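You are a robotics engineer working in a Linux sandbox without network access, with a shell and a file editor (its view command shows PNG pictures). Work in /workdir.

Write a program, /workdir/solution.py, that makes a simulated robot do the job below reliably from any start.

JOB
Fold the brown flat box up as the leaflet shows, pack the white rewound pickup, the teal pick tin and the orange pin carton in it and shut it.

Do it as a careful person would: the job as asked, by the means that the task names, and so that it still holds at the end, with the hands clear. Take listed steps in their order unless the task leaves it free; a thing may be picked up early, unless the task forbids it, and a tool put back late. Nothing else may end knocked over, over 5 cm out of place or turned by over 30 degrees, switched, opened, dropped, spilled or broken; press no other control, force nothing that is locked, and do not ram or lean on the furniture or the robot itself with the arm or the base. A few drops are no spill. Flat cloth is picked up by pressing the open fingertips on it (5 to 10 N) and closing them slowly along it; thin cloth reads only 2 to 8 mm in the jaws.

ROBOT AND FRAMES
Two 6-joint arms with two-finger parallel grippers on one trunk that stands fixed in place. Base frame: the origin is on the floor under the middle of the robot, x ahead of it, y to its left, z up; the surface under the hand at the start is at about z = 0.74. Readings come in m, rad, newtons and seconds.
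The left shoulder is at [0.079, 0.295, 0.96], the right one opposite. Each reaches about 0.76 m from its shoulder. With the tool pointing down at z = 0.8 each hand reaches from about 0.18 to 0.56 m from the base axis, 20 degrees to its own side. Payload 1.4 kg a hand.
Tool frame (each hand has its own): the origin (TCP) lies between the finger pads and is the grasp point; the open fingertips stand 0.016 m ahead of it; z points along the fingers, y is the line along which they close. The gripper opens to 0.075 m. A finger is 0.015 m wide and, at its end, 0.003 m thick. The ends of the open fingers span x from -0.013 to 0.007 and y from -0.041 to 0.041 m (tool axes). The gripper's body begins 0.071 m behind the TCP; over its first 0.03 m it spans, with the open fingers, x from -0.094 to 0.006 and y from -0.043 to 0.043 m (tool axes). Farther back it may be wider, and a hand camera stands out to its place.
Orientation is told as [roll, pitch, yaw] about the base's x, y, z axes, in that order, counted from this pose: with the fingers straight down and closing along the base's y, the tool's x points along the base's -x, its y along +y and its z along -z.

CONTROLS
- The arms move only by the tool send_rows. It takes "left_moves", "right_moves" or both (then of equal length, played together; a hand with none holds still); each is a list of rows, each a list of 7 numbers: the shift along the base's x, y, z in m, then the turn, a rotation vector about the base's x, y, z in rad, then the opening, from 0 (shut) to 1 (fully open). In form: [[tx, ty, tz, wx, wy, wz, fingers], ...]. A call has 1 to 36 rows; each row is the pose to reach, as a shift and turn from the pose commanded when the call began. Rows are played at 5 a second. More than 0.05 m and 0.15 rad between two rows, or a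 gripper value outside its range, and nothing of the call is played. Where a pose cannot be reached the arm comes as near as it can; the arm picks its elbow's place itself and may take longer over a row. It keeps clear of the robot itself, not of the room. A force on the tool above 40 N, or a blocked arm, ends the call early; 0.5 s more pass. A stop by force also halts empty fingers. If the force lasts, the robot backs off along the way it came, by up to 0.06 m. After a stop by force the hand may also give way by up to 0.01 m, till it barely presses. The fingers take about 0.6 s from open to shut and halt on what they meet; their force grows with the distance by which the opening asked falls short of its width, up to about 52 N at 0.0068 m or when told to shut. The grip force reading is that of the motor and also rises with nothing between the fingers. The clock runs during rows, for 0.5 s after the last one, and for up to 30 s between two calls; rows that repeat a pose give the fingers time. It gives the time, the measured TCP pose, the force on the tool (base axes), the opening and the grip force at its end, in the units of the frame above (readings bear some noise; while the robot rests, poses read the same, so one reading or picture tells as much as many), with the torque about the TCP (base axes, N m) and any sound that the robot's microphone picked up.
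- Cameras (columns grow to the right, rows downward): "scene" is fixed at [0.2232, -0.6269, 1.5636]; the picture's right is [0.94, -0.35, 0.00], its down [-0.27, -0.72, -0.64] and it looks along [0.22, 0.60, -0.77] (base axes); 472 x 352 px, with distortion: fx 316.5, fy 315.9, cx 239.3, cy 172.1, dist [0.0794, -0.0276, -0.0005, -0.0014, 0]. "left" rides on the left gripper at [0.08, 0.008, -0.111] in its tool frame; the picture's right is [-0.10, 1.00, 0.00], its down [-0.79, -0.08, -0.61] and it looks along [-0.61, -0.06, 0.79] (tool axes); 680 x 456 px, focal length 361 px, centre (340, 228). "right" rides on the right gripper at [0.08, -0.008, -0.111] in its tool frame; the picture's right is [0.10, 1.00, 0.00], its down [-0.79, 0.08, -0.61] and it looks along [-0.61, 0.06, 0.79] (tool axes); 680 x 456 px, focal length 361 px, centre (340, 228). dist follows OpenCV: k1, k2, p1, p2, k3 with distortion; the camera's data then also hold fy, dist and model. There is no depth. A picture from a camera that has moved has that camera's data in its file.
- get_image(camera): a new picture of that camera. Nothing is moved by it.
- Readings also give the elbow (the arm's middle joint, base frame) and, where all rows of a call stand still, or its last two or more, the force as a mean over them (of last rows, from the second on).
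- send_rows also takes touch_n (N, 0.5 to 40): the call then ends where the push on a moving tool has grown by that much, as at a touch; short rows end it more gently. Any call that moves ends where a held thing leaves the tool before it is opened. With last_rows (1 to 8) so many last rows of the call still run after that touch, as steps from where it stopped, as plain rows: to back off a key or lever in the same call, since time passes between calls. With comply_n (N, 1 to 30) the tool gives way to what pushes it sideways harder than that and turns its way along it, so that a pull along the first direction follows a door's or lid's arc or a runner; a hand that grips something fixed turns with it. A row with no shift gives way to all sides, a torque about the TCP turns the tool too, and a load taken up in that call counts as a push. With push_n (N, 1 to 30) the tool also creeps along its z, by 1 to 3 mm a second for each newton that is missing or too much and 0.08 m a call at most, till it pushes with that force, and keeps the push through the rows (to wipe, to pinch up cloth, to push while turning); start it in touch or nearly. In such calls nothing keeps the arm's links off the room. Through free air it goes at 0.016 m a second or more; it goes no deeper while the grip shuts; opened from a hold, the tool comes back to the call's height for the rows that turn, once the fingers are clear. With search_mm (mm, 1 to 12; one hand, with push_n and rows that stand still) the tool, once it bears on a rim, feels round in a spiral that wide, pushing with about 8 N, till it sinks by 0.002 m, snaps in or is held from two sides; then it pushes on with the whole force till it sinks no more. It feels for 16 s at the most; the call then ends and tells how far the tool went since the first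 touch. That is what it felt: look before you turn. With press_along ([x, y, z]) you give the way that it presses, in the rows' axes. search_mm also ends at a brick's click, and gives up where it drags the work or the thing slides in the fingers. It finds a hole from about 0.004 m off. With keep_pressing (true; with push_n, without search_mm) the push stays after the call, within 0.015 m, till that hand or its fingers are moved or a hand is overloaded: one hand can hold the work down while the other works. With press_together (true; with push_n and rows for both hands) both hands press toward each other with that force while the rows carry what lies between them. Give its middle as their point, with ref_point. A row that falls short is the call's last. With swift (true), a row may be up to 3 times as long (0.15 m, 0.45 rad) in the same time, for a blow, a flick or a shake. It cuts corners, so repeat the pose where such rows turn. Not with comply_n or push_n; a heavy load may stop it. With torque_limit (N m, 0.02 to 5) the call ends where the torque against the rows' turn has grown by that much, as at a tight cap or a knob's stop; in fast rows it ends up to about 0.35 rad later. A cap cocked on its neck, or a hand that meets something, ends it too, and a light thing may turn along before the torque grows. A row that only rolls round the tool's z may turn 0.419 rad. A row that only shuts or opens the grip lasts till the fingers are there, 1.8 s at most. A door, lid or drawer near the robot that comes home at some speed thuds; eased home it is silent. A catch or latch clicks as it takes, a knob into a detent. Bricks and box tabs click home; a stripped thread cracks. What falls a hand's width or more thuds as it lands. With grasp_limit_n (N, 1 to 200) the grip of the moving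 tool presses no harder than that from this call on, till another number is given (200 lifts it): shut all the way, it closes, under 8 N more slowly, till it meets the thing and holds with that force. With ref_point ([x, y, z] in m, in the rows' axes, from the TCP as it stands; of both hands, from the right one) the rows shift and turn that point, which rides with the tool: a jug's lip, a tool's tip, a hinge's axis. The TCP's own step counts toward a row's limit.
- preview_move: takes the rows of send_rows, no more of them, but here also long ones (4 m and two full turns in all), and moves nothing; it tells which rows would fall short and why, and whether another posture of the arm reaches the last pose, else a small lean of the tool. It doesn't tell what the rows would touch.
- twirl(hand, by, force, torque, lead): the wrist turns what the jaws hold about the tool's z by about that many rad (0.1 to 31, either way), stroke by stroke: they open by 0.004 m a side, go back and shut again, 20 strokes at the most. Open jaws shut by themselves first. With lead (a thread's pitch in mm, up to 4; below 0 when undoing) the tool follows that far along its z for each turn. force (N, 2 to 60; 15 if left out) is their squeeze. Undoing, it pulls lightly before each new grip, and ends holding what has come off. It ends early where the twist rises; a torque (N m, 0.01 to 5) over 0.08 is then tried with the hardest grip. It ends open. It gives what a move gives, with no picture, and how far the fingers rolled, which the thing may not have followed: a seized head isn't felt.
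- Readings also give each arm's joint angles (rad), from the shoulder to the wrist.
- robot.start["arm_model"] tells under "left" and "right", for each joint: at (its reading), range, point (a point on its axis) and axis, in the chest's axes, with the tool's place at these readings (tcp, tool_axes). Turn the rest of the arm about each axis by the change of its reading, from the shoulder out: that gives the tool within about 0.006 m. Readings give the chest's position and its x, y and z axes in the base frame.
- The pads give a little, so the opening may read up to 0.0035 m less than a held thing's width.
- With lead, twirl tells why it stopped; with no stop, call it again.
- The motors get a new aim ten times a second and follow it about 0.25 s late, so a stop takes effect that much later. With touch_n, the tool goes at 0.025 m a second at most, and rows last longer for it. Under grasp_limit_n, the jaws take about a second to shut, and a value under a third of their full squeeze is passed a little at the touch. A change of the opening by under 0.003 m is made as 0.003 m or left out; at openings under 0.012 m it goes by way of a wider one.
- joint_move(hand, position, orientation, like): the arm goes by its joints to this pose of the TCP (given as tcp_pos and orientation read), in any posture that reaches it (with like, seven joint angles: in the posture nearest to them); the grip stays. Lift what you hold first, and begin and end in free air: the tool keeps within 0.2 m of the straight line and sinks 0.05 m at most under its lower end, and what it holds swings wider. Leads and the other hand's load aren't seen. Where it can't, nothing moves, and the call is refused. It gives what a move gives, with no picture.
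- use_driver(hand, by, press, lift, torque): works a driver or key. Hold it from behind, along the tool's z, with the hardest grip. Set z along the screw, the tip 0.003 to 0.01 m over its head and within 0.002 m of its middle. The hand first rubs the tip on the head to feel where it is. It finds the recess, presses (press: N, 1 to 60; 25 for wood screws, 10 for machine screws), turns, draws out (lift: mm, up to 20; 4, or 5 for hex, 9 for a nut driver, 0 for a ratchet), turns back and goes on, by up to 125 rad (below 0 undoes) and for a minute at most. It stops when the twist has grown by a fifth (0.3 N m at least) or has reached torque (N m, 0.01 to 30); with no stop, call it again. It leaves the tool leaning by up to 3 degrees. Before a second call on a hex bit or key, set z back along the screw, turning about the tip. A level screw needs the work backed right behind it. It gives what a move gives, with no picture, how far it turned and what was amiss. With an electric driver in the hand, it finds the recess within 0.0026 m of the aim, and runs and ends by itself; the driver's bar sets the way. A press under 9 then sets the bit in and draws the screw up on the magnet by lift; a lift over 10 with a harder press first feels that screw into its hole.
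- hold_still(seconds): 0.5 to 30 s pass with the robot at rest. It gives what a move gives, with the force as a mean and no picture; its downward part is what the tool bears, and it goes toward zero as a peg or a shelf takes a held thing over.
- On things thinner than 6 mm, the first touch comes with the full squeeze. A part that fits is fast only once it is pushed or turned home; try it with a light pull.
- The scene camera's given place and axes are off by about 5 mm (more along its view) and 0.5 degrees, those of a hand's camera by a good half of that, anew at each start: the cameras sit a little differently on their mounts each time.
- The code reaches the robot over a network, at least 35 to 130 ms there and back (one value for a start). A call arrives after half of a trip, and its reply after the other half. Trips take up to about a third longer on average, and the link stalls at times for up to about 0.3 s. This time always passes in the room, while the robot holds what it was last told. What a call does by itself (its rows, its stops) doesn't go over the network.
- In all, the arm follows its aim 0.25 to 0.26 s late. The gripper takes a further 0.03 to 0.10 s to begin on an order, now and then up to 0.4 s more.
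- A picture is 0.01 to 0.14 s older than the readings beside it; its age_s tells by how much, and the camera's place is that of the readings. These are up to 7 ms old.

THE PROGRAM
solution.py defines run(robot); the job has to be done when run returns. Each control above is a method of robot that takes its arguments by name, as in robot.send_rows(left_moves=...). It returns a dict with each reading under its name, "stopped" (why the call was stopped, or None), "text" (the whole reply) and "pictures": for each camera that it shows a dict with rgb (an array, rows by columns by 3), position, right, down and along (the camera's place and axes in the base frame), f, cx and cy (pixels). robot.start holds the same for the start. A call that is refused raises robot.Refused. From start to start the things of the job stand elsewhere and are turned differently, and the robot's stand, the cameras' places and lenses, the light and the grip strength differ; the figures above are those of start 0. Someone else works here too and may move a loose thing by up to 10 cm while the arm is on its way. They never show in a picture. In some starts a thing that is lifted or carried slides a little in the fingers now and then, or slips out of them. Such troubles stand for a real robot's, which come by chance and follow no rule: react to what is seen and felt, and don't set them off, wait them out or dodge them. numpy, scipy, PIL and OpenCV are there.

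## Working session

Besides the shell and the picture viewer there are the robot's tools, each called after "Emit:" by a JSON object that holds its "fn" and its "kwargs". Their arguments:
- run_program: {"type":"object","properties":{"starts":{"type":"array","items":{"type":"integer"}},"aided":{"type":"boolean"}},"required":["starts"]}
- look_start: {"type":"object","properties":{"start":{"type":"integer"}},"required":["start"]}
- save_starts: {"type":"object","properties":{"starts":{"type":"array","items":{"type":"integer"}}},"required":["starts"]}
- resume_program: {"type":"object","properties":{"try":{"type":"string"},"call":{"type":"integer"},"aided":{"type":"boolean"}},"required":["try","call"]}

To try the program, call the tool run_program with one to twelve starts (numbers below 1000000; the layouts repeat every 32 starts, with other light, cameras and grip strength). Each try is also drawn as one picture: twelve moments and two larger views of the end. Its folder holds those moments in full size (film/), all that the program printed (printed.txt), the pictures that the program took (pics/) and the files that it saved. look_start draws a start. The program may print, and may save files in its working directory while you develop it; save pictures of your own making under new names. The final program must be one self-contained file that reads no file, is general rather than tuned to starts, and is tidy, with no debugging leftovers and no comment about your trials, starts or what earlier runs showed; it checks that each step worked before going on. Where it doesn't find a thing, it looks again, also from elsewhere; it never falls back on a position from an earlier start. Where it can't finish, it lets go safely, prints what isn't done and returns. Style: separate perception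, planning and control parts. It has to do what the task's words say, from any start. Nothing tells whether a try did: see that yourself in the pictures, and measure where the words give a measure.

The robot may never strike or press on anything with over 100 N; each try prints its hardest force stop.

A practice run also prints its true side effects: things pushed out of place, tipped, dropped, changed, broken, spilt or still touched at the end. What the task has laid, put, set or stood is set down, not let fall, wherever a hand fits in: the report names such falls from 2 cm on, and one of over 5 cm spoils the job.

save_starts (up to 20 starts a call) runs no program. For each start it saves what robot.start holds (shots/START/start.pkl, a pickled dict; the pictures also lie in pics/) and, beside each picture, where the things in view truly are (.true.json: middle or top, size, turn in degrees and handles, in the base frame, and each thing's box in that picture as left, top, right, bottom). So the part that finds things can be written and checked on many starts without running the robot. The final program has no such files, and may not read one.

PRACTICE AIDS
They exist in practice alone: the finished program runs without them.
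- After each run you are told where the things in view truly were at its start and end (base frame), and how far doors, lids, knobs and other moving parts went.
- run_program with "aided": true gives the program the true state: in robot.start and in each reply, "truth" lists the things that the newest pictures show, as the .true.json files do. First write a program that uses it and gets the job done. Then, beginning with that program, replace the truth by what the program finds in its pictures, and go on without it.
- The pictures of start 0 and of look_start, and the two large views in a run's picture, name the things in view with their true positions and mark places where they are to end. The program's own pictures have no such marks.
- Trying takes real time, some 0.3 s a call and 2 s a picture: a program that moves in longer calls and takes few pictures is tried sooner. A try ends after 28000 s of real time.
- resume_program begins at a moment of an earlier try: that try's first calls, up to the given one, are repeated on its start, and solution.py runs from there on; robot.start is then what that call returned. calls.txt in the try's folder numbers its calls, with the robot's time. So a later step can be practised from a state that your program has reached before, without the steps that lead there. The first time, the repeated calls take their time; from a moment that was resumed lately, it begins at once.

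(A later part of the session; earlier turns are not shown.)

```bash
cd /workdir; cat dev/p4_run.py
```

```text
from p3_job import *  # DEV
# ============================================================================
# The job, step by step
# ============================================================================

ATTEMPTS = 7
SET_TIME = 4.5
FULL_GRIP = 200
ALL_ROUND = np.arange(0, 360, 5)
LATCHED = {"left side": 90, "right side": 90, "left front ear": 90, "right front ear": 90,
           "front": 89.5, "top": 81, "inner": 98}
SPRUNG_OPEN = {"back": 48, "lid": 48, "flap": 66}
VIEWS = {"side": (70, 0, 150), "ears": (70, 0, 150), "catch": (70, -60, 165), "roll": (70, -60, 165),
         "lip": (70, 120, 150), "back": (110, 100, 185), "wing": (80, 110, 200), "flap": (110, 100, 185),
         "shut": (120, 0, 170)}
FOLDS = {  # step: for each of its folds, the angles that it may have and those at which it is done
    "side": {"{} side": ((0, 120), (78, 112)), "{} front ear": ((-60, 10), (-60, 10)), "{} back ear": ((-60, 10), (-60, 10))},
    "ears": {"{} side": ((60, 112), (82, 112)), "{} front ear": ((-60, 110), (76, 104)), "{} back ear": ((-60, 110), (79, 104))},
    "catch": {"front": ((0, 80), (36, 95))},
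    "roll": {"front": ((0, 100), (82, 100)), "top": ((0, 100), (65, 100)), "inner": ((0, 110), (60, 110))},
    "lip": {"{} wing": ((0, 100), (28, 124))},
    "back": {"back": ((0, 70), (30, 70)), "lid": ((-12, 20), (-20, 32))},
    "wing": {"back": ((0, 70), (0, 90)), "lid": ((-12, 20), (-20, 32)), "{} wing": ((0, 124), (86, 124))},
    "flap": {"back": ((0, 70), (26, 70)), "lid": ((-12, 20), (-20, 32)), "flap": ((-20, 100), (52, 100))},
    "shut": {"back": ((20, 92), (80, 100)), "lid": ((-10, 96), (82, 110))},
}


def apart(first, second):
    """How far two poses of the box differ at its ends."""
    return np.linalg.norm(first[:2, 3] - second[:2, 3]) + 0.12 * abs(wrap(yaw_of(first) - yaw_of(second)))


class Job:
    def __init__(self, robot):
        self.rig = Rig(robot)
        self.chains = {hand: arm.chain for hand, arm in self.rig.arms.items()}
        self.box, self.table = None, None
        self.angles, self.last_seen, self.items, self.packed = {}, {}, {}, {}
        self.stages, self.tried, self.suspects = [], defaultdict(list), set()
        self.latched = self.lid_creased = False

    def note(self, *args):  # DEV
        pass  # DEV

    def ck(self, *args):  # DEV
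        pass  # DEV

    def record(self, *args):  # DEV
        pass  # DEV

    @property
    def layout(self):
        return Layout(self.chains, self.table, self.items)

    def own(self, hand):
        """The box's end that lies at a hand's side; and the other way round."""
        return hand if self.box[0, 1] > 0 else OTHER[hand]

    # ---- Looking

    def survey(self):
        """Finds the blank, and from close views of it how each arm's true pose differs from its readings."""
        rig = self.rig
        shots = [rig.shot_of(camera, picture) for camera, picture in rig.robot.start["pictures"].items()]
        rig.move(**{hand: [parked(hand)] for hand in HANDS}, step=0.045)
        for _ in range(ATTEMPTS):
            fits = self.view_blank(search_box(shots, on_table(0.4, 0.03, 0.0), {}, 0.26, ALL_ROUND, 0.006))
            self.box = calibrate(rig, [fit for fit in fits if fit.share > 0.6 and fit.count > 50])
            print("fits", [(fit.count, round(fit.share, 2)) for fit in fits])  # DEV
            if self.box is not None:
                break
            shots = [rig.look("scene")] + [fit.shot for fit in fits[-6:]]
        else:
            raise GiveUp("the flat box isn't to be found")
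        print("box", self.box[:2, 3] / MM, yaw_of(self.box) / DEG)  # DEV
        shots = [fit.shot for fit in fits]
        for shot in shots:
            shot.camera = rig.arms[shot.hand].true_camera(shot)
        for name in ITEMS:
            if not self.spot(name, shots):
                self.find(name)
        self.table = Table(shots, self.box, self.items)
        print("items", {name: (place[:2, 3] / MM).round() for name, place in self.items.items()}, self.table.edge)  # DEV

    def view_blank(self, guess):
        """Fits the flat blank to pictures from several postures of each arm."""
        fits = []
        for hand in HANDS:
            for view in survey_views(self.chains[hand], hand, guess[:2, 3]):
                self.rig.move(**{hand: [view]}, step=0.04, rest=1)
                shot = self.rig.look(hand)
                fit = fit_blank(shot, search_box([shot], guess, {}, 0.05, np.arange(-12, 13, 2)))
                if fit.share < 0.6:
                    fit = max(fit, fit_blank(shot, search_box([shot], guess, {}, 0.14, ALL_ROUND, 0.006)), key=BoxFit.merit)
                if fit.share > 0.8:
                    guess = on_table(*fit.box[:2, 3], yaw_of(fit.box))
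                fits.append(fit)
            self.rig.move(**{hand: [parked(hand)]}, step=0.04)
        return fits

    def spot(self, name, shots):
        """Notes where an item lies, if the pictures show it within the arms' reach."""
        sightings = [sighting for shot in shots for sighting in sight(shot, name, self.box)
                     if sighting.pose[0, 3] < 0.78 and abs(sighting.pose[1, 3]) < 0.44]
        if sightings:
            self.items[name] = min(sightings, key=lambda sighting: sighting.doubt).pose
        return bool(sightings)

    def find(self, name):
        """Looks over the table for an item."""
        for point in search_points(self.items.get(name, self.box)[:3, 3]) + [self.box[:3, 3]]:
            hand = min(HANDS, key=lambda hand: np.linalg.norm((point - self.chains[hand].points[0])[:2]))
            self.park(OTHER[hand])
            self.rig.fly({hand: table_view(self.chains[hand], hand, point)}, rest=1)
            if self.spot(name, [self.rig.look(hand)]):
                return
        raise Blocked(f"the {name} isn't to be found")

    def inspect(self, hand, step, doubts=None):
        """Looks across the box and reads its pose and its folds anew, from another view if the first is poor."""
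        doubts = {name: span for name, span in (doubts or {}).items() if not (self.latched and name in LATCHED)}
        loose = [name for name in self.angles if not (self.latched and name in LATCHED)]
        spot, guesses = np.array(VIEWS[step]), [self.last_seen] + [{**self.angles, **SPRUNG_OPEN}] * ("lid" in doubts)
        for looker, shift in ((hand, (0, 0, 0)), (hand, (40, 0, 60)), (OTHER[hand], (20, 0, 40))):
            if looker != hand:
                self.stand_by(hand)
            view = box_view(self.chains[looker], looker, self.box, spot + shift, OPENING * (step == "shut"))
            self.rig.fly({looker: view}, rest=1, grip=FULL_GRIP)
            shot = self.rig.look(looker)
            fit = read_box(shot, self.box, self.angles, loose, doubts)
            for angles in guesses:
                if (fit.share < 0.9 or "lid" in doubts) and angles != self.angles:
                    fit = max(fit, read_box(shot, self.box, angles, loose, doubts), key=BoxFit.merit)
            self.record(step, loose, doubts, fit)  # DEV
            if looker != hand:
                self.stand_by(looker)
            if fit.count >= 40 and fit.share >= 0.55:
                break
        else:
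            raise GiveUp("the box isn't to be seen")
        self.box = on_table(*fit.box[:2, 3], yaw_of(fit.box))
        self.angles.update({name: fit.angles[name] / DEG for name in doubts})
        self.last_seen = dict(self.angles)
        for name in list(self.items):
            self.spot(name, [shot])
        return shot

    def doubts(self, hand, step):
        """The folds that a step works on, with the angles that they may have."""
        spans = {name.format(self.own(hand)): span for name, (span, _) in FOLDS[step].items()}
        return {**spans, "lid": (-10, 70)} if step in ("back", "wing", "flap") and self.lid_creased else spans

    def lacking(self, hand, step):
        """The folds of a step that aren't as they should be."""
        wanted = {name.format(self.own(hand)): span for name, (_, span) in FOLDS[step].items()}
        return [name for name, (low, high) in wanted.items()
                if not low <= self.angles.get(name, 0) <= high or step == "wing" and name in self.suspects]

    # ---- Getting ready for a step

    def stand_by(self, *hands, strict=True):
        self.rig.fly({hand: Way(within_reach(self.chains[hand], ready_way(self.box, hand).pose, parked(hand).pose))
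                      for hand in hands}, strict=strict)

    def park(self, *hands):
        self.rig.fly({hand: parked(hand) for hand in hands})

    def withdraw(self):
        """Lets go of whatever the hands hold or press, and takes them clear of the box."""
        rig = self.rig
        widths = {hand: min(arm.width + 14 * MM, OPENING) if arm.width > 1.5 * MM else 0.0 for hand, arm in rig.arms.items()}
        rig.move(**{hand: [Way(arm.tool, arm.grip * OPENING)] for hand, arm in rig.arms.items()}, strict=False)
        rig.move(**{hand: [Way(None, widths[hand])] for hand in HANDS}, rest=2, grip=FULL_GRIP, strict=False)
        for hand, arm in rig.arms.items():
            below = TABLE_Z + 0.13 - apply(arm.tool, TIP)[2]
            if below > 0:
                back = backed_off(Way(arm.tool), 25)
                rig.move(**{hand: [back, raised(back, max(below / MM - 20, 0))]}, step=0.015, strict=False)
        self.stand_by(*HANDS, strict=False)

    def sites(self, step, hand):
        print("  eases", step, [(role.site(self.chains, facing(self.box)).ease.tolist(), round(role.costs(self.chains, facing(self.box)[None]).min(), 1)) for role in roles_of(step, hand)])  # DEV
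        return [role.site(self.chains, facing(self.box)) for role in roles_of(step, hand)]

    def arrange(self, stages, berth=0.0):
        """Takes the box to where some stages are within reach, with a berth round the items, unless it lies well enough."""
        carriers = [hand for hand in HANDS if 70 < self.angles.get(hand + " side", 0) < 115]
        if len(carriers) == 1 and self.box[0, 1] < 0.45 and "front" not in self.angles:
            self.turn_round(OTHER[carriers[0]])
        layout = Layout(self.chains, self.table, self.items, berth)
        move = layout.best_place(self.box, self.angles, stages, carriers) if carriers else None
        if move:
            self.stand_by(*HANDS)
            self.carry(*move)

    def carry(self, goal, hand):
        """Draws the box over the mat by a standing side."""
        rig, grip = self.rig, roles_of("carry", hand)[0]
        print("carry", hand, goal[:2, 3] / MM, yaw_of(goal) / DEG)  # DEV
        self.inspect(hand, "side")
        site = grip.site(self.chains, self.box, goal)
        if self.angles.get(hand + " wing", 0) > 20:
            site.ease[2] = -18  # Out of the wing's way.
        rig.move(**{hand: [carrying_way(site, hand, height, 40) for height in (110, 70, 22)]})
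        rig.move(**{hand: [carrying_way(site, hand, 22, 0)]}, rest=3, grip=25)
        self.note("gripped", hand)  # DEV
        sites = [Site(blend(self.box, goal, share), site.ease) for share in np.linspace(0, 1, 7)]
        rig.move(**{hand: [carrying_way(site, hand, 27, 0) for site in sites] + [carrying_way(sites[-1], hand, 22, 0)]},
                 step=0.012, swing=0.06, rest=1)
        self.note("drawn", hand)  # DEV
        rig.move(**{hand: [carrying_way(sites[-1], hand, height, 36) for height in (22, 22, 110)]}, grip=FULL_GRIP)
        self.box = goal
        self.stand_by(hand)

    def turn_round(self, hand):
        """Lifts a blank that lies the wrong way round by its standing side, and sets it down with the lid away."""
        rig, side = self.rig, SIDE_OF[hand]
        self.park(OTHER[hand])
        self.inspect(hand, "side")
        self.ck("turn")  # DEV
        first, *sites = self.layout.best_turn(self.box, hand)[1]
        rig.move(**{hand: [lifting_way(first, hand, height, 40) for height in (110, 70, 22)]})
        rig.move(**{hand: [lifting_way(first, hand, 22)]}, rest=3, grip=40)
        self.note("gripped", hand)  # DEV
        held = inverse(lifting_way(first, hand, 22).pose) @ self.box
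        try:
            rig.move(**{hand: [lifting_way(site, hand, 27) for site in (first, sites[0])]}, step=0.012, retries=0)
            rig.move(**{hand: [lifting_way(sites[0], hand, 22 + Layout.LIFT, 0, Layout.CANT)]}, step=0.012, swing=0.06, retries=0, rest=2)  # DEV
            self.note("lifted", hand)  # DEV
            rig.move(**{hand: [lifting_way(site, hand, 22 + Layout.LIFT, 0, Layout.CANT) for site in sites]},
                     step=0.012, swing=0.06, retries=0)
            self.note("turned", hand)  # DEV
            rig.move(**{hand: [lifting_way(sites[-1], hand, 22)]}, step=0.008, retries=0, rest=1)
        finally:
            place = rig.arms[hand].tool @ held
            self.box = on_table(*place[:2, 3], yaw_of(place))
        self.note("down", hand)  # DEV
        rig.move(**{hand: [lifting_way(sites[-1], hand, height, 36) for height in (22, 22, 110)]}, grip=FULL_GRIP)
        self.stand_by(hand)

    def approach(self, step, ends, in_doubt):
        """Sees to it that the box lies where a step can be done, and gives the hand for it, which has had a look."""
        steps = self.stages[0][0]
        for _ in range(ATTEMPTS):
            self.arrange([(steps, ends), *self.stages[1:]])
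            layout, before = self.layout, self.box
            hand = min(map(self.own, ends), key=lambda hand: layout.step_costs(facing(before)[None], steps, hand)[0])
            self.stand_by(OTHER[hand])
            self.inspect(hand, step, self.doubts(hand, step) if in_doubt else {})
            if apart(before, self.box) < 15 * MM:
                break
        return hand

    # ---- Folding

    def touch_mat(self, hand, panel, hold):
        """Sets the fingertips down beside a panel. Its site takes on the height at which this hand finds the mat.

        Gives the height that they have in it, which is below zero where the panel overhangs the table.
        """
        rig, arm = self.rig, self.rig.arms[hand]
        touch = [panel.sliding(panel.BESIDE, -2, 0, down) for down in (0, 9, 9, 3)]
        rig.move(**{hand: [panel.sliding(panel.BESIDE, 100), panel.sliding(panel.BESIDE, 12)], hold.hand: [hold.over(100), hold.over(12)]})
        rig.move(**{hand: touch, hold.hand: hold.set_down()[2:]}, step=0.008)
        self.note("touch", hand)  # DEV
        height = panel.tip(arm)[2]
        if height > 7:
            raise Setback("the fingertips came down on something")
        if apply(panel.site.box, panel.tip(arm) * MM)[0] < self.table.edge + 4 * MM:
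            return height
        if height < -3:
            rig.move(**{hand: [raised(way, height) for way in touch[1:]]})
            self.note("touch2", hand)  # DEV
        panel.site = panel.site.lifted(panel.tip(arm)[2])
        return 0.0

    def meet_edge(self, hand, panel, hold):
        """Slides the fingertips over the mat against a flat panel's edge.

        Friction may leave them high on the edge, so they ease off and press down once more before they bite.
< truncated lines 282-562 >
...e(**{hand: [lid.by_flap(back, bend, upright + 20, 72, 70), lid.by_flap(back, bend, upright, 72, 45),
                           lid.by_flap(back, bend, upright, 72)]})
        rig.move(**{hand: [lid.by_flap(back, bend, upright, 0)]}, rest=4)
        self.note("pinched", hand)  # DEV
        if rig.arms[hand].width < 0.8 * MM:
            raise Setback("the jaws missed the flap")
        rig.move(**{hand: [lid.by_flap(np.interp(angle, [upright, peak], [back, back - 10]), bend, angle, 0)
                           for angle in steps(upright + 10, peak, 10)]})
        self.note("peak", hand)  # DEV
        rig.wait(3)
        rig.move(**{hand: [lid.by_flap(back, bend, rest, width) for width in (0, 20, 20)] + [lid.by_flap(back, bend, rest, 20, 60)]})
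        self.note("flap", hand)  # DEV
        rig.move(**unclamp)
        self.stand_by(OTHER[hand])
        self.angles.update(back=back - 4, flap=rest)

    # ---- Packing

    def plan_packing(self, name, hands):
        others = {other: place for other, place in self.items.items() if other != name}
        packing = Packing(Layout(self.chains, self.table, others), self.box, self.angles, name, self.items[name], self.packed)
        plan = packing.plan(hands)
        if plan is None:
            raise Blocked("no hand can take it from where it lies")
        return packing, *plan

    def pack(self, name):
        """Sets an item down in the box. One that has fallen in is taken up again for that, if a hand fits."""
        for attempt in range(ATTEMPTS):
            try:
                if attempt:
                    self.find(name)
                self.ck(f"{name}_{attempt}")  # DEV
                self.pick_and_put(name)
            except Blocked as trouble:
                print(f"{name}: {trouble}")
                self.make_room(name, attempt)
            except Setback as trouble:
                print(f"{name}: {trouble}")
                self.note("setback", *HANDS)  # DEV
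                self.withdraw()
                self.inspect("left" if self.box[1, 3] > 0 else "right", "side")
                if attempt >= 2:
                    self.make_room(name, attempt - 2)
                continue
            print("  in box", name, (inverse(self.box) @ self.items[name])[:2, 3] / MM)  # DEV
            if out_of_the_way(name, inverse(self.box) @ self.items[name]):
                self.packed[name] = inverse(self.box) @ self.items.pop(name)
                return
        raise GiveUp(f"the {name} can't be packed")

    def make_room(self, name, attempt):
        """Takes the box away from the items that are still outside, farther with each attempt."""
        if not over_floor(self.box, self.items[name][:3, 3]):
            self.arrange(self.stages, berth=(attempt + 1) * 25 * MM)

    def pick_and_put(self, name):
        rig = self.rig
        packing, hand, width, pick, put, route = self.plan_packing(name, HANDS)
        self.park(OTHER[hand])
        self.stand_by(hand)
        view = raised(backed_off(Way(pick), 95), 15).pose
        rig.fly({hand: Way(within_reach(self.chains[hand], view, parked(hand).pose), OPENING)}, rest=1)
        before = self.items[name]
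        if not self.spot(name, [rig.look(hand)]) or np.linalg.norm((self.items[name] - before)[:2, 3]) > 25 * MM:
            raise Setback("it isn't where it was")
        print(name, hand, (self.items[name] - before)[:2, 3] / MM)  # DEV
        packing, hand, width, pick, put, route = self.plan_packing(name, [hand])
        arm, wide = rig.arms[hand], min(width + packing.pick_play, OPENING)
        rig.move(**{hand: [raised(Way(pick, wide), 70), raised(Way(pick, wide), 20)]})
        rig.move(**{hand: [Way(pick, wide)]}, step=0.008, rest=1)
        rig.move(**{hand: [Way(pick, 0.0)]}, rest=4, grip=18)
        self.note("picked", hand)  # DEV
        if not -5 * MM < arm.width - width < 3 * MM:
            raise Setback("the jaws didn't shut on it as they should")
        try:
            rig.move(**{hand: [Way(tool, 0.0) for tool in route]}, retries=0, rest=1)
            self.note("over", hand)  # DEV
            rig.move(**{hand: [raised(Way(put, 0.0), 12)]}, step=0.015, retries=0)
        except Setback:
            self.put_back(hand, name, pick, route)
            raise
        rig.move(**{hand: [Way(put, 0.0, -2 * Z)]}, step=0.006, retries=0, rest=1)
        self.note("put", hand)  # DEV
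        loose = Way(put, arm.width + packing.PUT_PLAY + 2 * MM)
        rig.move(**{hand: [loose, loose, loose, raised(loose, 25), raised(loose, 90)]}, step=0.02)
        self.items[name] = packing.slot
        if not self.spot(name, [self.inspect(hand, "side")]):
            self.find(name)
        self.note("packed", hand)  # DEV

    def put_back(self, hand, name, pick, route):
        """Sets an item that is still in the jaws down where it was. One that has slipped out is looked for below them."""
        rig, arm = self.rig, self.rig.arms[hand]
        rig.wait(1)
        if arm.width < 10 * MM:
            self.items[name] = on_table(*apply(arm.tool, TIP)[:2], 0.0)
            return
        rig.settle(hand)
        passed = min(range(len(route)), key=lambda index: np.linalg.norm((route[index] - arm.tool)[:2, 3]))
        rig.move(**{hand: [Way(tool, 0.0) for tool in (*route[passed::-1], pick)]}, step=0.015, retries=0, strict=False)

    # ---- Shutting

    def hold_corner(self, hand):
        """The other hand presses on the box's front corner."""
        corner = Hold(Site(self.box), OTHER[hand], "corner")
        self.rig.move(**{corner.hand: corner.set_down()})
        self.note("held", corner.hand)  # DEV
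        if not corner.bears(self.rig.arms[corner.hand]):
            raise Setback("the holding fingers missed the box's corner")
        return corner

    def shut(self, hand):
        rig, lid, corner = self.rig, Lid(Site(self.box), hand), self.hold_corner(hand)
        back, bend, flap = self.angles["back"], self.angles["lid"], min(self.angles["flap"], 70)
        start = lid.pushed_over(back, bend, flap, gap=14)
        upright = min(bend + (90 - back) * (0.25 if bend < 10 else 0.55), 56)
        self.lid_creased = True
        rig.move(**{hand: [backed_off(start, 70), start]})
        rig.move(**{hand: [lid.pushed_over(angle, np.interp(angle, [back, 90], [bend, upright]), flap,
                                           np.interp(angle, [back, 90], [0, 2.3])) for angle in steps(back, 90, 7)],
                    corner.hand: [corner.down(), corner.down(), corner.down((0, 2))]})
        self.note("upright", hand, corner.hand)  # DEV
        rig.move(**{hand: [lid.pushed_over(90, angle, flap, 2.3) for angle in steps(upright, 56, 6)],
                    corner.hand: [corner.down((0, 2))] * 3 + [corner.down()]}, rest=1)
        self.note("over", hand, corner.hand)  # DEV
        self.ck("over")  # DEV
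        if not corner.bears(rig.arms[corner.hand]):
            raise Setback("the holding fingers slid off the box's corner")
        if lid.lag(rig.arms[hand])[1] < -8:
            self.suspects = {end + " wing" for end in HANDS}
            raise Setback("a wing doesn't go into the box")
        self.tuck(hand, lid, corner)
        self.stand_by(corner.hand)
        self.angles.update(back=88, lid=94, flap=86)

    def flatten_lid(self, hand):
        """Takes the crease out of a lid that has sprung open again, since it would close before the back wall is up."""
        rig, lid, corner = self.rig, Lid(Site(self.box), hand), self.hold_corner(hand)
        back, bend, flap = self.angles["back"], self.angles["lid"], self.angles["flap"]
        start = lid.pushed_back(back, bend, flap, gap=14)
        rig.move(**{hand: [backed_off(start, 60), start]
                    + [lid.pushed_back(back * share, bend * share, flap, 2) for share in steps(1, 0, 0.1)]
                    + [lid.pushed_back(0, 0, flap, 6)]})
        self.note("flat", hand)  # DEV
        rig.wait(SET_TIME)
        back_up = [lid.pushed_back(angle, angle, flap, gap=angle / 2) for angle in steps(0, 18, 6)]
        rig.move(**{hand: back_up + [backed_off(back_up[-1], 70)]})
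        rig.move(**{corner.hand: corner.lift_off(10, 50)})
        self.stand_by(corner.hand)
        self.note("let go", hand)  # DEV
        self.angles.update(back=8, lid=10)
        self.inspect(hand, "back")

    def dip_flap(self, hand, lid, angle, spot):
        """Bends the flap in with one fingertip till it is over the inside, and lowers it there. Gives the push that holds it.

        A fingertip too near the crease lets the flap come down on the front wall; one past its end catches it and jams.
        """
        rig, arm = self.rig, self.rig.arms[hand]
        rest, lever = min(self.angles["flap"], 70), 34.0
        for _ in range(4):
            inward = 1.5
            bending = [lid.tucking(spot, angle, flap, np.interp(flap, [rest, 118], [-1.4, inward]), lever)
                       for flap in steps(rest - 4, 118, 7)]
            rig.move(**{hand: bending}, step=0.01, grip=20)
            for lid_angle in (angle, angle, 64, 68, 72):
                self.note(f"bent {lid.lag(arm).round(1)} {inward:.1f}", hand)  # DEV
                inward = np.clip(inward + 0.25 * lid.lag(arm)[1], 0, 4)
                rig.move(**{hand: [lid.tucking(spot, lid_angle, 118, inward, np.interp(lid_angle, [60, 72], [lever, 28]))]})
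                if lid.lag(arm)[2] < -6:
                    break
            else:
                return inward
            self.note(f"blocked {lid.lag(arm).round(1)} {inward:.1f}", hand)  # DEV
            lever += -6 if lid_angle < 70 else 4
            rig.move(**{hand: bending[::-1]}, step=0.01)
        raise Setback("the flap doesn't go into the box")

    def tuck(self, hand, lid, corner):
        """Gets the flap into the box, draws the front finger out from behind it and presses the lid."""
        rig, arm = self.rig, self.rig.arms[hand]
        angle, spot = lid.touched(arm)
        inward = min(self.dip_flap(hand, lid, angle, spot), 1.5)
        self.note(f"dipped {lid.lag(arm).round(1)}", hand)  # DEV
        rig.move(**{hand: [lid.tucking(spot, 73, 118, inward)]})
        rig.move(**{corner.hand: corner.lift_off(10, 50)})
        rig.move(**{hand: [lid.tucking(spot, 76, 118, inward)]})
        self.note(f"low {lid.lag(arm).round(1)}", hand)  # DEV
        width = arm.grip * OPENING / MM
        rig.move(**{hand: [lid.pressed(spot, lid_angle, tilt, width + wider, (0, -4))
                           for lid_angle, tilt, wider in ((77, 18, 5), (79, 10, 11), (82, 3, 17))]}, step=0.01, swing=0.06)
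        self.note("peeled", hand)  # DEV
        rig.move(**{hand: [lid.pressed(spot, 86, -3, 62, (0, -4)), lid.pressed(spot, 90, -7, 62, (0, -10))]}, step=0.01)
        self.note("pressed", hand)  # DEV
        rig.wait(SET_TIME + 1)
        rest = lid.pressed(spot, 90, -7, 62)
        rig.move(**{hand: [rest, raised(rest, 12), raised(rest, 70)]}, step=0.01)
        self.note("shut", hand)  # DEV

    # ---- The whole job

    def begin(self):
        self.survey()
        first = self.own(self.layout.first_hand(self.box))
        self.stages = [(("side",), (first,)), (("side",), (OTHER[first],)),
                       *[(("front ear", "back ear"), (hand,)) for hand in HANDS], (("catch",), HANDS), (("roll",), HANDS),
                       (("lip",), HANDS), (("back",), HANDS), *[(("wing",), (hand,)) for hand in HANDS],
                       (("flap",), HANDS), (("shut",), HANDS)]

    def next_stage(self):
        """Does the first stage that is left and looks whether it worked; if not, it stays first.

        Where either hand may do it, the other one takes over after three tries.
        """
        stage = (first, *_), ends = self.stages[0]
        step, tried, hand = "ears" if first == "front ear" else first, self.tried[stage], None
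        if len(tried) >= ATTEMPTS:
            raise GiveUp(f"the step '{step}' fails")
        if len(tried) >= 3:
            ends = (min(ends, key=tried.count),)
        elif step == "back":
            ends = tuple(end for end in ends if not self.lacking(end, "lip")) or ends
        try:
            for name in Packing.PLACES if step == "shut" else ():
                if name not in self.packed:
                    self.pack(name)
            hand = self.approach(step, ends, in_doubt=bool(tried))
            if not tried or self.lacking(hand, step):
                earlier = self.undone_before(step, hand)
                if earlier:
                    self.stages[:0] = earlier
                    return
                print(step, hand, len(tried))  # DEV
                self.ck(f"{step}{len(self.stages)}_{len(tried)}")  # DEV
                self.ACTIONS[step](self, hand)
                self.inspect(hand, step, self.doubts(hand, step))
            if self.lacking(hand, step):
                print(f"{step}: not yet as it should be: {', '.join(self.lacking(hand, step))}")
            else:
                self.stages.pop(0)
        except Setback as trouble:
            print(f"{step}: {trouble}")
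            self.note("setback", *HANDS)  # DEV
            self.withdraw()
        tried.append(hand)

    def undone_before(self, step, hand):
        """The earlier stages that a failed try at this step has undone."""
        front, back, lid = (self.angles.get(name, 0) for name in ("front", "back", "lid"))
        if step == "roll" and front < 28:
            return [(("catch",), HANDS)]
        if step == "back" and self.lacking(hand, "lip"):
            return [(("lip",), (hand,))]
        if step in ("wing", "flap", "shut") and back < 75 and (back < 26 or lid > 32):
            return [(("back",), HANDS)] + [(("flap",), HANDS)] * (step == "shut")
        return [(("wing",), (end,)) for end in HANDS if step == "shut" and end + " wing" in self.suspects]

    ACTIONS = {"side": lambda job, hand: job.fold_flap(hand, "side"), "ears": turn_ears, "catch": lift_front,
               "roll": roll_front, "lip": lambda job, hand: job.fold_flap(hand, "lip"), "back": raise_back,
               "wing": fold_wing, "flap": crease_flap, "shut": shut}

    def left_to_do(self):
        steps = [steps[0] for steps, _ in self.stages] if self.box is not None else ["all"]
        return ", ".join(steps + [f"pack the {name}" for name in ITEMS if name not in self.packed])

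    def finish(self):
        """Takes the hands clear of everything."""
        if self.box is not None:
            self.withdraw()
        self.rig.move(**{hand: [parked(hand)] for hand in HANDS}, step=0.04, strict=False)


def run(robot):
    job = Job(robot)
    try:
        job.begin()
        while job.stages:
            job.next_stage()
        print("The box is folded, packed and shut.")
    except (GiveUp, Setback, Blocked, robot.Refused) as trouble:
        print(f"Giving up: {trouble}. Not done: {job.left_to_do()}.")
    job.finish()
```

```bash
cd /workdir; sed -n 280,565p dev/p4_run.py
```

```text
        Friction may leave them high on the edge, so they ease off and press down once more before they bite.
        """
        rig, arm = self.rig, self.rig.arms[hand]
        height, press = self.touch_mat(hand, panel, hold), panel.press
        counter = hold.down(-0.5 * press * panel.inward[:2])
        rig.move(**{hand: [panel.sliding(panel.BESIDE, height, 0, 0.15 * press), panel.sliding(6, height, 3, 0.2 * press),
                           panel.sliding(0, height, press, 0.35 * press)], hold.hand: [hold.down()] * 2 + [counter]}, step=0.005)
        self.note("push", hand)  # DEV
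        for down in (0.15 * press, -1, -4):
            if panel.gap(arm) > 3:
                rig.move(**{hand: [panel.sliding(0, height, press, down)]})
                self.note("eased", hand)  # DEV
        if abs(panel.gap(arm)) > 7:
            raise Setback("the fingertips didn't meet the edge")
        rig.move(**{hand: [panel.sliding(0, height, *effort) for effort in ((2, 1), (2, 9), (press, 9), (press, 3))]})
        self.note("bite", hand)  # DEV
        if abs(panel.gap(arm)) > 7:
            raise Setback("the fingertips rode over the edge")

    def catch_flap(self, hand, flap):
        """Lifts a flat panel by the friction on its edge. Gives the angle at which it will rest."""
        rig, arm = self.rig, self.rig.arms[hand]
        start, aim = flap.place_of(arm), 0.0
        for _ in range(7):
            short = flap.CATCH - flap.turned(start, arm)
            if short > 3:
                stride = max(short / 2, 5)
                rig.move(**{hand: [flap.caught(start, angle) for angle in steps(aim, aim + stride, 4)[1:]]}, rest=1)
                aim += stride
                self.note(f"caught {aim:.0f} {flap.turned(start, arm):.0f}", hand)  # DEV
        if not 30 < flap.turned(start, arm) < 80:
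            raise Setback("the fingertips lost the edge")
        return 0.47 * flap.turned(start, arm)

    def raise_flap(self, hand, flap, rest):
        """Takes a hooked panel nearly upright, with the aim never far ahead of it on its arc."""
        for _ in range(8):
            angle = flap.hooked_at(self.rig.arms[hand])
            self.note(f"hooked {angle:.0f}", hand)  # DEV
            if angle > flap.HOOKED - 11:
                return
            aim = min(angle + 20, flap.HOOKED)
            self.rig.move(**{hand: [flap.on_edge(aim, flap.strain(aim, rest))]}, step=0.005)
        raise Setback("the panel doesn't come up")

    def fold_flap(self, hand, kind):
        """Creases a flat side or wing far past the angle at which it is to stay, since it springs back."""
        site, held, at_edge = self.sites(kind, hand)
        rig, flat, hold, end = self.rig, Flap(at_edge, hand, kind), Hold(held, OTHER[hand], kind), self.own(hand)
        rest = self.angles.get(f"{end} {flat.name}", 0)
        if rest < 12:
            self.meet_edge(hand, flat, hold)
            rest = self.catch_flap(hand, flat)
        else:
            self.touch_mat(hand, flat, hold)
        flap = Flap(Site(flat.site.box, site.ease), hand, kind)
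        rig.move(**{hand: [flat.sliding(flat.BESIDE, 0.6 * flat.depth), *flap.hook(rest)], hold.hand: [hold.down()]}, step=0.012)
        self.raise_flap(hand, flap, rest)
        if kind == "side":
            rig.move(**{hand: flap.over(rest)}, step=0.012)
        self.note("peak", hand)  # DEV
        rig.wait(SET_TIME)
        rig.move(**{hand: flap.back_over() if kind == "side" else flap.unhook()})
        rig.move(**{hold.hand: [hold.over(2), hold.over(85)]})
        self.stand_by(hold.hand)
        self.angles.update({end + " side": 92, end + " front ear": -42, end + " back ear": -42} if kind == "side"
                           else {end + " wing": 42})

    def turn_ears(self, hand):
        rig, side, lacking = self.rig, SIDE_OF[hand], self.lacking(hand, "ears")
        if hand + " front ear" in lacking:
            site, held = self.sites("front ear", hand)
            hold, angle = Hold(held, OTHER[hand], "front ear"), self.angles[hand + " front ear"]
            rig.move(**{hand: [site.way((side * 125, -70, 100))], hold.hand: hold.set_down()})
            if angle < 12:
                self.push_ear(site, hand, "front", angle - 12, 72, 10)
            self.twist_ear(site, hand, np.clip(angle, 50, 70))
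            rig.move(**{hand: [site.way((side * 125, 0, 85))], hold.hand: [hold.over(2), hold.over(70)]})
        site, held = self.sites("back ear", hand)
        hold = Hold(held, OTHER[hand], "back ear")
        rig.move(**{hand: [site.way((side * 125, 0, 85))], hold.hand: hold.set_down()})
        if hand + " back ear" in lacking:
            self.push_ear(site, hand, "back", self.angles[hand + " back ear"] - 12, 145, 86)
        nudge = [site.against(hand + " side", {hand + " side": angle}, (side * 128, 0), 0, (side * 20, 0), push)
                 for angle, push in ((70, 0), (94, 1.5))]
        rig.move(**{hand: [raised(nudge[0], 45), *nudge, nudge[1], nudge[0], raised(nudge[0], 50)]}, step=0.02)
        rig.move(**{hold.hand: [hold.over(2), hold.over(85)]})
        self.stand_by(hold.hand)
        self.angles.update({hand + " side": 90, hand + " front ear": 86, hand + " back ear": 84})

    def push_ear(self, site, hand, end, first, peak, last):
        start = ear_way(site, hand, end, first)
        self.rig.move(**{hand: [raised(start, 50), start] + [ear_way(site, hand, end, angle, 1.4)
                                                              for angle in steps(first + 10, peak, 14)]})
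        self.note(end, hand)  # DEV
        self.rig.wait(SET_TIME - 1)
        back = [ear_way(site, hand, end, angle) for angle in steps(peak - 15, last, 20)]
        self.rig.move(**{hand: back + [raised(back[-1], 50)]})

    def twist_ear(self, site, hand, first):
        """Takes a front ear that is part way in between the jaws, and creases it far past square.

        A hand that has to lean at first takes a new, upright grip on the way.
        """
        rig, start, upright = self.rig, ear_grip(site, hand, first, 68), Site(site.box)
        rig.move(**{hand: [raised(start, 55), start]})
        self.note("astride", hand)  # DEV
        rig.move(**{hand: [ear_grip(site, hand, first)]}, rest=3, grip=14)
        self.note("ear held", hand)  # DEV
        if site.ease[1] > 0:
            rig.move(**{hand: [ear_grip(site, hand, angle) for angle in steps(first, 78, 8)]
                        + [ear_grip(site, hand, 78, 14)] * 2 + [ear_grip(upright, hand, 78, 14)]})
            rig.move(**{hand: [ear_grip(upright, hand, 78)]}, rest=3)
            self.note("held anew", hand)  # DEV
            first = 78
        rig.move(**{hand: [ear_grip(upright, hand, angle) for angle in steps(first + 7, 152, 9)]})
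        self.note("twisted", hand)  # DEV
        rig.wait(SET_TIME - 1)
        rig.move(**{hand: [ear_grip(upright, hand, angle) for angle in steps(140, 87, 12)]})
        self.note("back", hand)  # DEV
        loose = ear_grip(upright, hand, 87, 24)
        rig.move(**{hand: [loose, loose, raised(loose, 55)]}, grip=FULL_GRIP)
        self.note("let go", hand)  # DEV

    def lift_front(self, hand):
        """Raises the front wall, its top and the inner wall as one, so that they stay about half way up."""
        site, held = self.sites("catch", hand)
        rig, arm, front, hold = self.rig, self.rig.arms[hand], Front(site, hand), Hold(held, OTHER[hand], "catch")
        first = self.angles.get("front", 0)
        if first < 7:
            self.meet_edge(hand, front, hold)
            first, up = 0, front.tip(arm)[2]
        else:
            up = -5
            start = front.caught(first, up, 0, 12)
            rig.move(**{hand: [raised(start, 80), start], hold.hand: hold.set_down()})
            rig.move(**{hand: [front.caught(first, up, 0, 2), front.caught(first, up)],
                        hold.hand: [hold.down(-0.5 * front.press * front.inward[:2])]}, step=0.008)
        self.note("hooked", hand)  # DEV
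        rig.move(**{hand: [front.caught(angle, up) for angle in (*steps(first, first + 15, 3), *steps(first + 21, 86, 6))]})
        self.note("up", hand)  # DEV
        if abs(front.gap(arm)) > 12:
            raise Setback("the finger lost the inner wall's edge")
        rig.wait(SET_TIME - 1)
        away = front.caught(48, up, 0, 14)
        rig.move(**{hand: [front.caught(angle, up, 5) for angle in (74, 62, 48)] + [front.caught(48, up, 0), away, raised(away, 70)],
                    hold.hand: [hold.down()]})
        rig.move(**{hold.hand: [hold.over(2), hold.over(90)]})
        self.stand_by(hold.hand)
        self.angles["front"] = 46

    def roll_front(self, hand):
        site, held = self.sites("roll", hand)
        rig, side, front, hold = self.rig, SIDE_OF[hand], Front(site, hand), Hold(held, OTHER[hand], "roll")
        first = min(self.angles["front"] - 6, 40)
        start = front.pushed_up(first)
        rig.move(**{hand: [raised(start, 85), start], hold.hand: hold.set_down()})
        rig.move(**{hand: [front.pushed_up(angle, np.interp(angle, [40, 75], [0, 2.5])) for angle in steps(first + 7, 88, 8)]
                    + [front.rolled(roll, 5) for roll in steps(10, 50, 10)]
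                    + [front.rolled(roll, 6, 6) for roll in steps(60, 100, 10)]})
        self.note("rolled", hand)  # DEV
        rig.move(**{hold.hand: [hold.over(2), hold.over(15), hold.over(55, (-side * 20, 14)), hold.over(80, (-side * 90, 24))]})
        rig.move(**{hand: [front.rolled(roll, 7, 2) for roll in steps(110, 130, 10)]})
        self.note("r130", hand)  # DEV
        self.ck("r130")  # DEV
        self.latch_front(hand, front)
        self.stand_by(hold.hand)
        self.angles.update(LATCHED)

    def latch_front(self, hand, front):
        """The jaws squeeze the tabs over their slots, then ease off while pressing down so that the tabs drop in."""
        rig, arm = self.rig, self.rig.arms[hand]
        rig.move(**{hand: [front.rolled(roll, 2, -2) for roll in steps(140, 160, 10)]})
        height, rig.heard = front.site.tip_of(arm)[2], []
        for _ in range(6):
            rig.move(**{hand: [front.astride(height + 2, 14), front.astride(height + 6, 0)]}, rest=4, grip=FULL_GRIP)
            heard = list(rig.heard); self.note("squeeze", hand); rig.heard = heard  # DEV
            for grip in (22, 15, 10) if arm.width < 10 * MM else ():
                if rig.clicks < 2:
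                    rig.move(**{hand: [front.astride(height, 0, 20)]}, rest=3, grip=grip)
                    heard = list(rig.heard); self.note(f"latch {grip}", hand); rig.heard = heard  # DEV
            if rig.clicks >= 2:
                break
        self.latched = rig.clicks >= 2
        rig.move(**{hand: [front.astride(height, 0), front.astride(height, 34), front.astride(height, 34), front.astride(70, 34)]},
                 grip=FULL_GRIP)
        self.note("front", hand)  # DEV
        if self.latched:
            rig.move(**{hand: [front.on_top(z) for z in (70, 70, 55, 45)] + [front.on_top(46, 22)]}, rest=2)
            self.note("seating", hand)  # DEV
            rig.move(**{hand: [front.on_top(46)]})
        rig.move(**{hand: [front.on_top(100)]})
        self.note("seated", hand)  # DEV

    def clamp_front(self, hand):
        """The other hand takes hold of the front wall. Gives its way out again."""
        rig, holder, site = self.rig, OTHER[hand], Site(self.box)
        rig.move(**{holder: [clamp_way(site, holder, 100, 30), clamp_way(site, holder, 16, 30)]})
        rig.move(**{holder: [clamp_way(site, holder, 16, 0)]}, rest=2)
        rig.move(**{holder: [clamp_way(site, holder, 16, 0, 8)]})
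        return {holder: [clamp_way(site, holder, 16, width) for width in (0, 30, 30)] + [clamp_way(site, holder, 100, 30)]}

    def raise_back(self, hand):
        """Creases the back wall's foot by taking the lid past upright by a wing."""
        if self.angles.get("lid", 0) > 32:
            self.flatten_lid(hand)
        rig, lid, unclamp = self.rig, Lid(Site(self.box), hand), self.clamp_front(hand)
        first, rest = self.angles.get("back", 0), self.angles[lid.wing]
        wing = max(rest, lid.LIP_HOLD)
        rig.move(**{hand: [lid.by_lip(first, rest, 32, out=80), lid.by_lip(first, rest, 32)]})
        self.note("astride", hand)  # DEV
        rig.move(**{hand: [lid.by_lip(first, wing, 0)]}, rest=6, grip=14)
        self.note("lip held", hand)  # DEV
        if rig.arms[hand].width < 0.8 * MM:
            raise Setback("the jaws missed the wing")
        rig.move(**{hand: [lid.by_lip(angle, wing, 0, 3) for angle in steps(first + 6, 102, 6)]})
        self.note("up", hand)  # DEV
        rig.wait(SET_TIME)
        rig.move(**{hand: [lid.by_lip(angle, wing, 0) for angle in steps(95, 62, 8)]})
        rig.move(**{hand: [lid.by_lip(62, wing, 30, out=out) for out in (0, 0, 60)]}, grip=FULL_GRIP)
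        self.note("let go", hand)  # DEV
        rig.move(**unclamp)
        self.stand_by(OTHER[hand])
        self.angles.update(back=46, lid=22 * self.lid_creased)

    def take_wing(self, hand, lid, corner):
        """Gets a wing between the jaws and the lid upright. Gives the angle at which the wing is held.

        A flat wing is pushed up from behind first, since the wrist can't take on its slope.
        """
        rig, back, rest = self.rig, self.angles["back"] + 0.6 * self.angles["lid"], self.angles.get(lid.wing, 0)
        bracing = {corner.hand: [corner.down(), corner.down(), corner.down((0, 2))]}
        if rest < 24:
            wing, start = 0.0, lid.behind_wing(back, 60, gap=14)
            rig.move(**{hand: [backed_off(start, 50), start]})
            self.note("behind", hand, corner.hand)  # DEV
            rig.move(**{hand: [lid.behind_wing(angle, 60, np.interp(angle, [back, 90], [0, 2.5]))
                               for angle in steps(back, 90, 7)]}, **bracing)
            self.note("upright", hand, corner.hand)  # DEV
            rig.move(**{hand: [lid.behind_wing(90, width, 2.5) for width in steps(50, 0, 10)]}, rest=4, grip=FULL_GRIP)
        else:
            wing = max(rest, 50)
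            rig.move(**{hand: [lid.twisting(back, wing, 40, out) for out in (50, 0)]})
            self.note("astride", hand, corner.hand)  # DEV
            rig.move(**{hand: [lid.twisting(back, wing)]}, rest=6, grip=14)
            self.note("pinched", hand, corner.hand)  # DEV
            rig.move(**{hand: [lid.twisting(angle, wing) for angle in steps(back, 90, 7)]}, **bracing)
            rig.move(**{hand: [lid.twisting(90, wing)]}, rest=2, grip=FULL_GRIP)
        self.note("wing held", hand, corner.hand)  # DEV
        if rig.arms[hand].width < 0.8 * MM:
            raise Setback("the jaws missed the wing")
        return wing

    def twist_wing(self, hand, peak, seconds):
        """Bends a wing of the upright lid to an angle and holds it there."""
        rig, lid, corner = self.rig, Lid(Site(self.box), hand), self.hold_corner(hand)
        first, last = self.take_wing(hand, lid, corner), 0.61 * peak
        rig.move(**{hand: [lid.twisting(90, angle) for angle in steps(first, peak, 7)]})
        self.note("twisted", hand, corner.hand)  # DEV
        rig.wait(seconds)
        rig.move(**{hand: [lid.twisting(90, angle) for angle in np.linspace(peak, last, 6)[1:]]
                    + [lid.twisting(angle, last) for angle in (80, 70, 62)],
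                    corner.hand: [corner.down((0, 2))] * 6 + [corner.down()]})
        rig.move(**{hand: [lid.twisting(62, last, 24, out) for out in (0, 0, 60)]})
        rig.move(**{corner.hand: corner.lift_off(10, 50)})
        self.note("let go", hand)  # DEV
        self.stand_by(corner.hand)
        self.angles.update({"back": 46, lid.wing: 0.57 * peak})

    def fold_wing(self, hand):
        """Creases a wing far past square. A flat one is bent up a little first, which allows a more exact grip."""
        if self.angles.get(hand + " wing", 0) < 24:
            self.twist_wing(hand, 95, 1)
            self.inspect(hand, "wing", self.doubts(hand, "wing"))
        self.twist_wing(hand, Lid.WING_PEAK, SET_TIME + 3)
        self.suspects.discard(hand + " wing")

    def crease_flap(self, hand):
        rig, lid, unclamp = self.rig, Lid(Site(self.box), hand), self.clamp_front(hand)
        back, bend, peak = self.angles["back"], self.angles["lid"], lid.FLAP_PEAK
        upright, rest = 90 - back - bend, 0.57 * peak
        rig.move(**{hand: [lid.by_flap(back, bend, upright + 20, 72, 70), lid.by_flap(back, bend, upright, 72, 45),
                           lid.by_flap(back, bend, upright, 72)]})
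        rig.move(**{hand: [lid.by_flap(back, bend, upright, 0)]}, rest=4)
        self.note("pinched", hand)  # DEV
```

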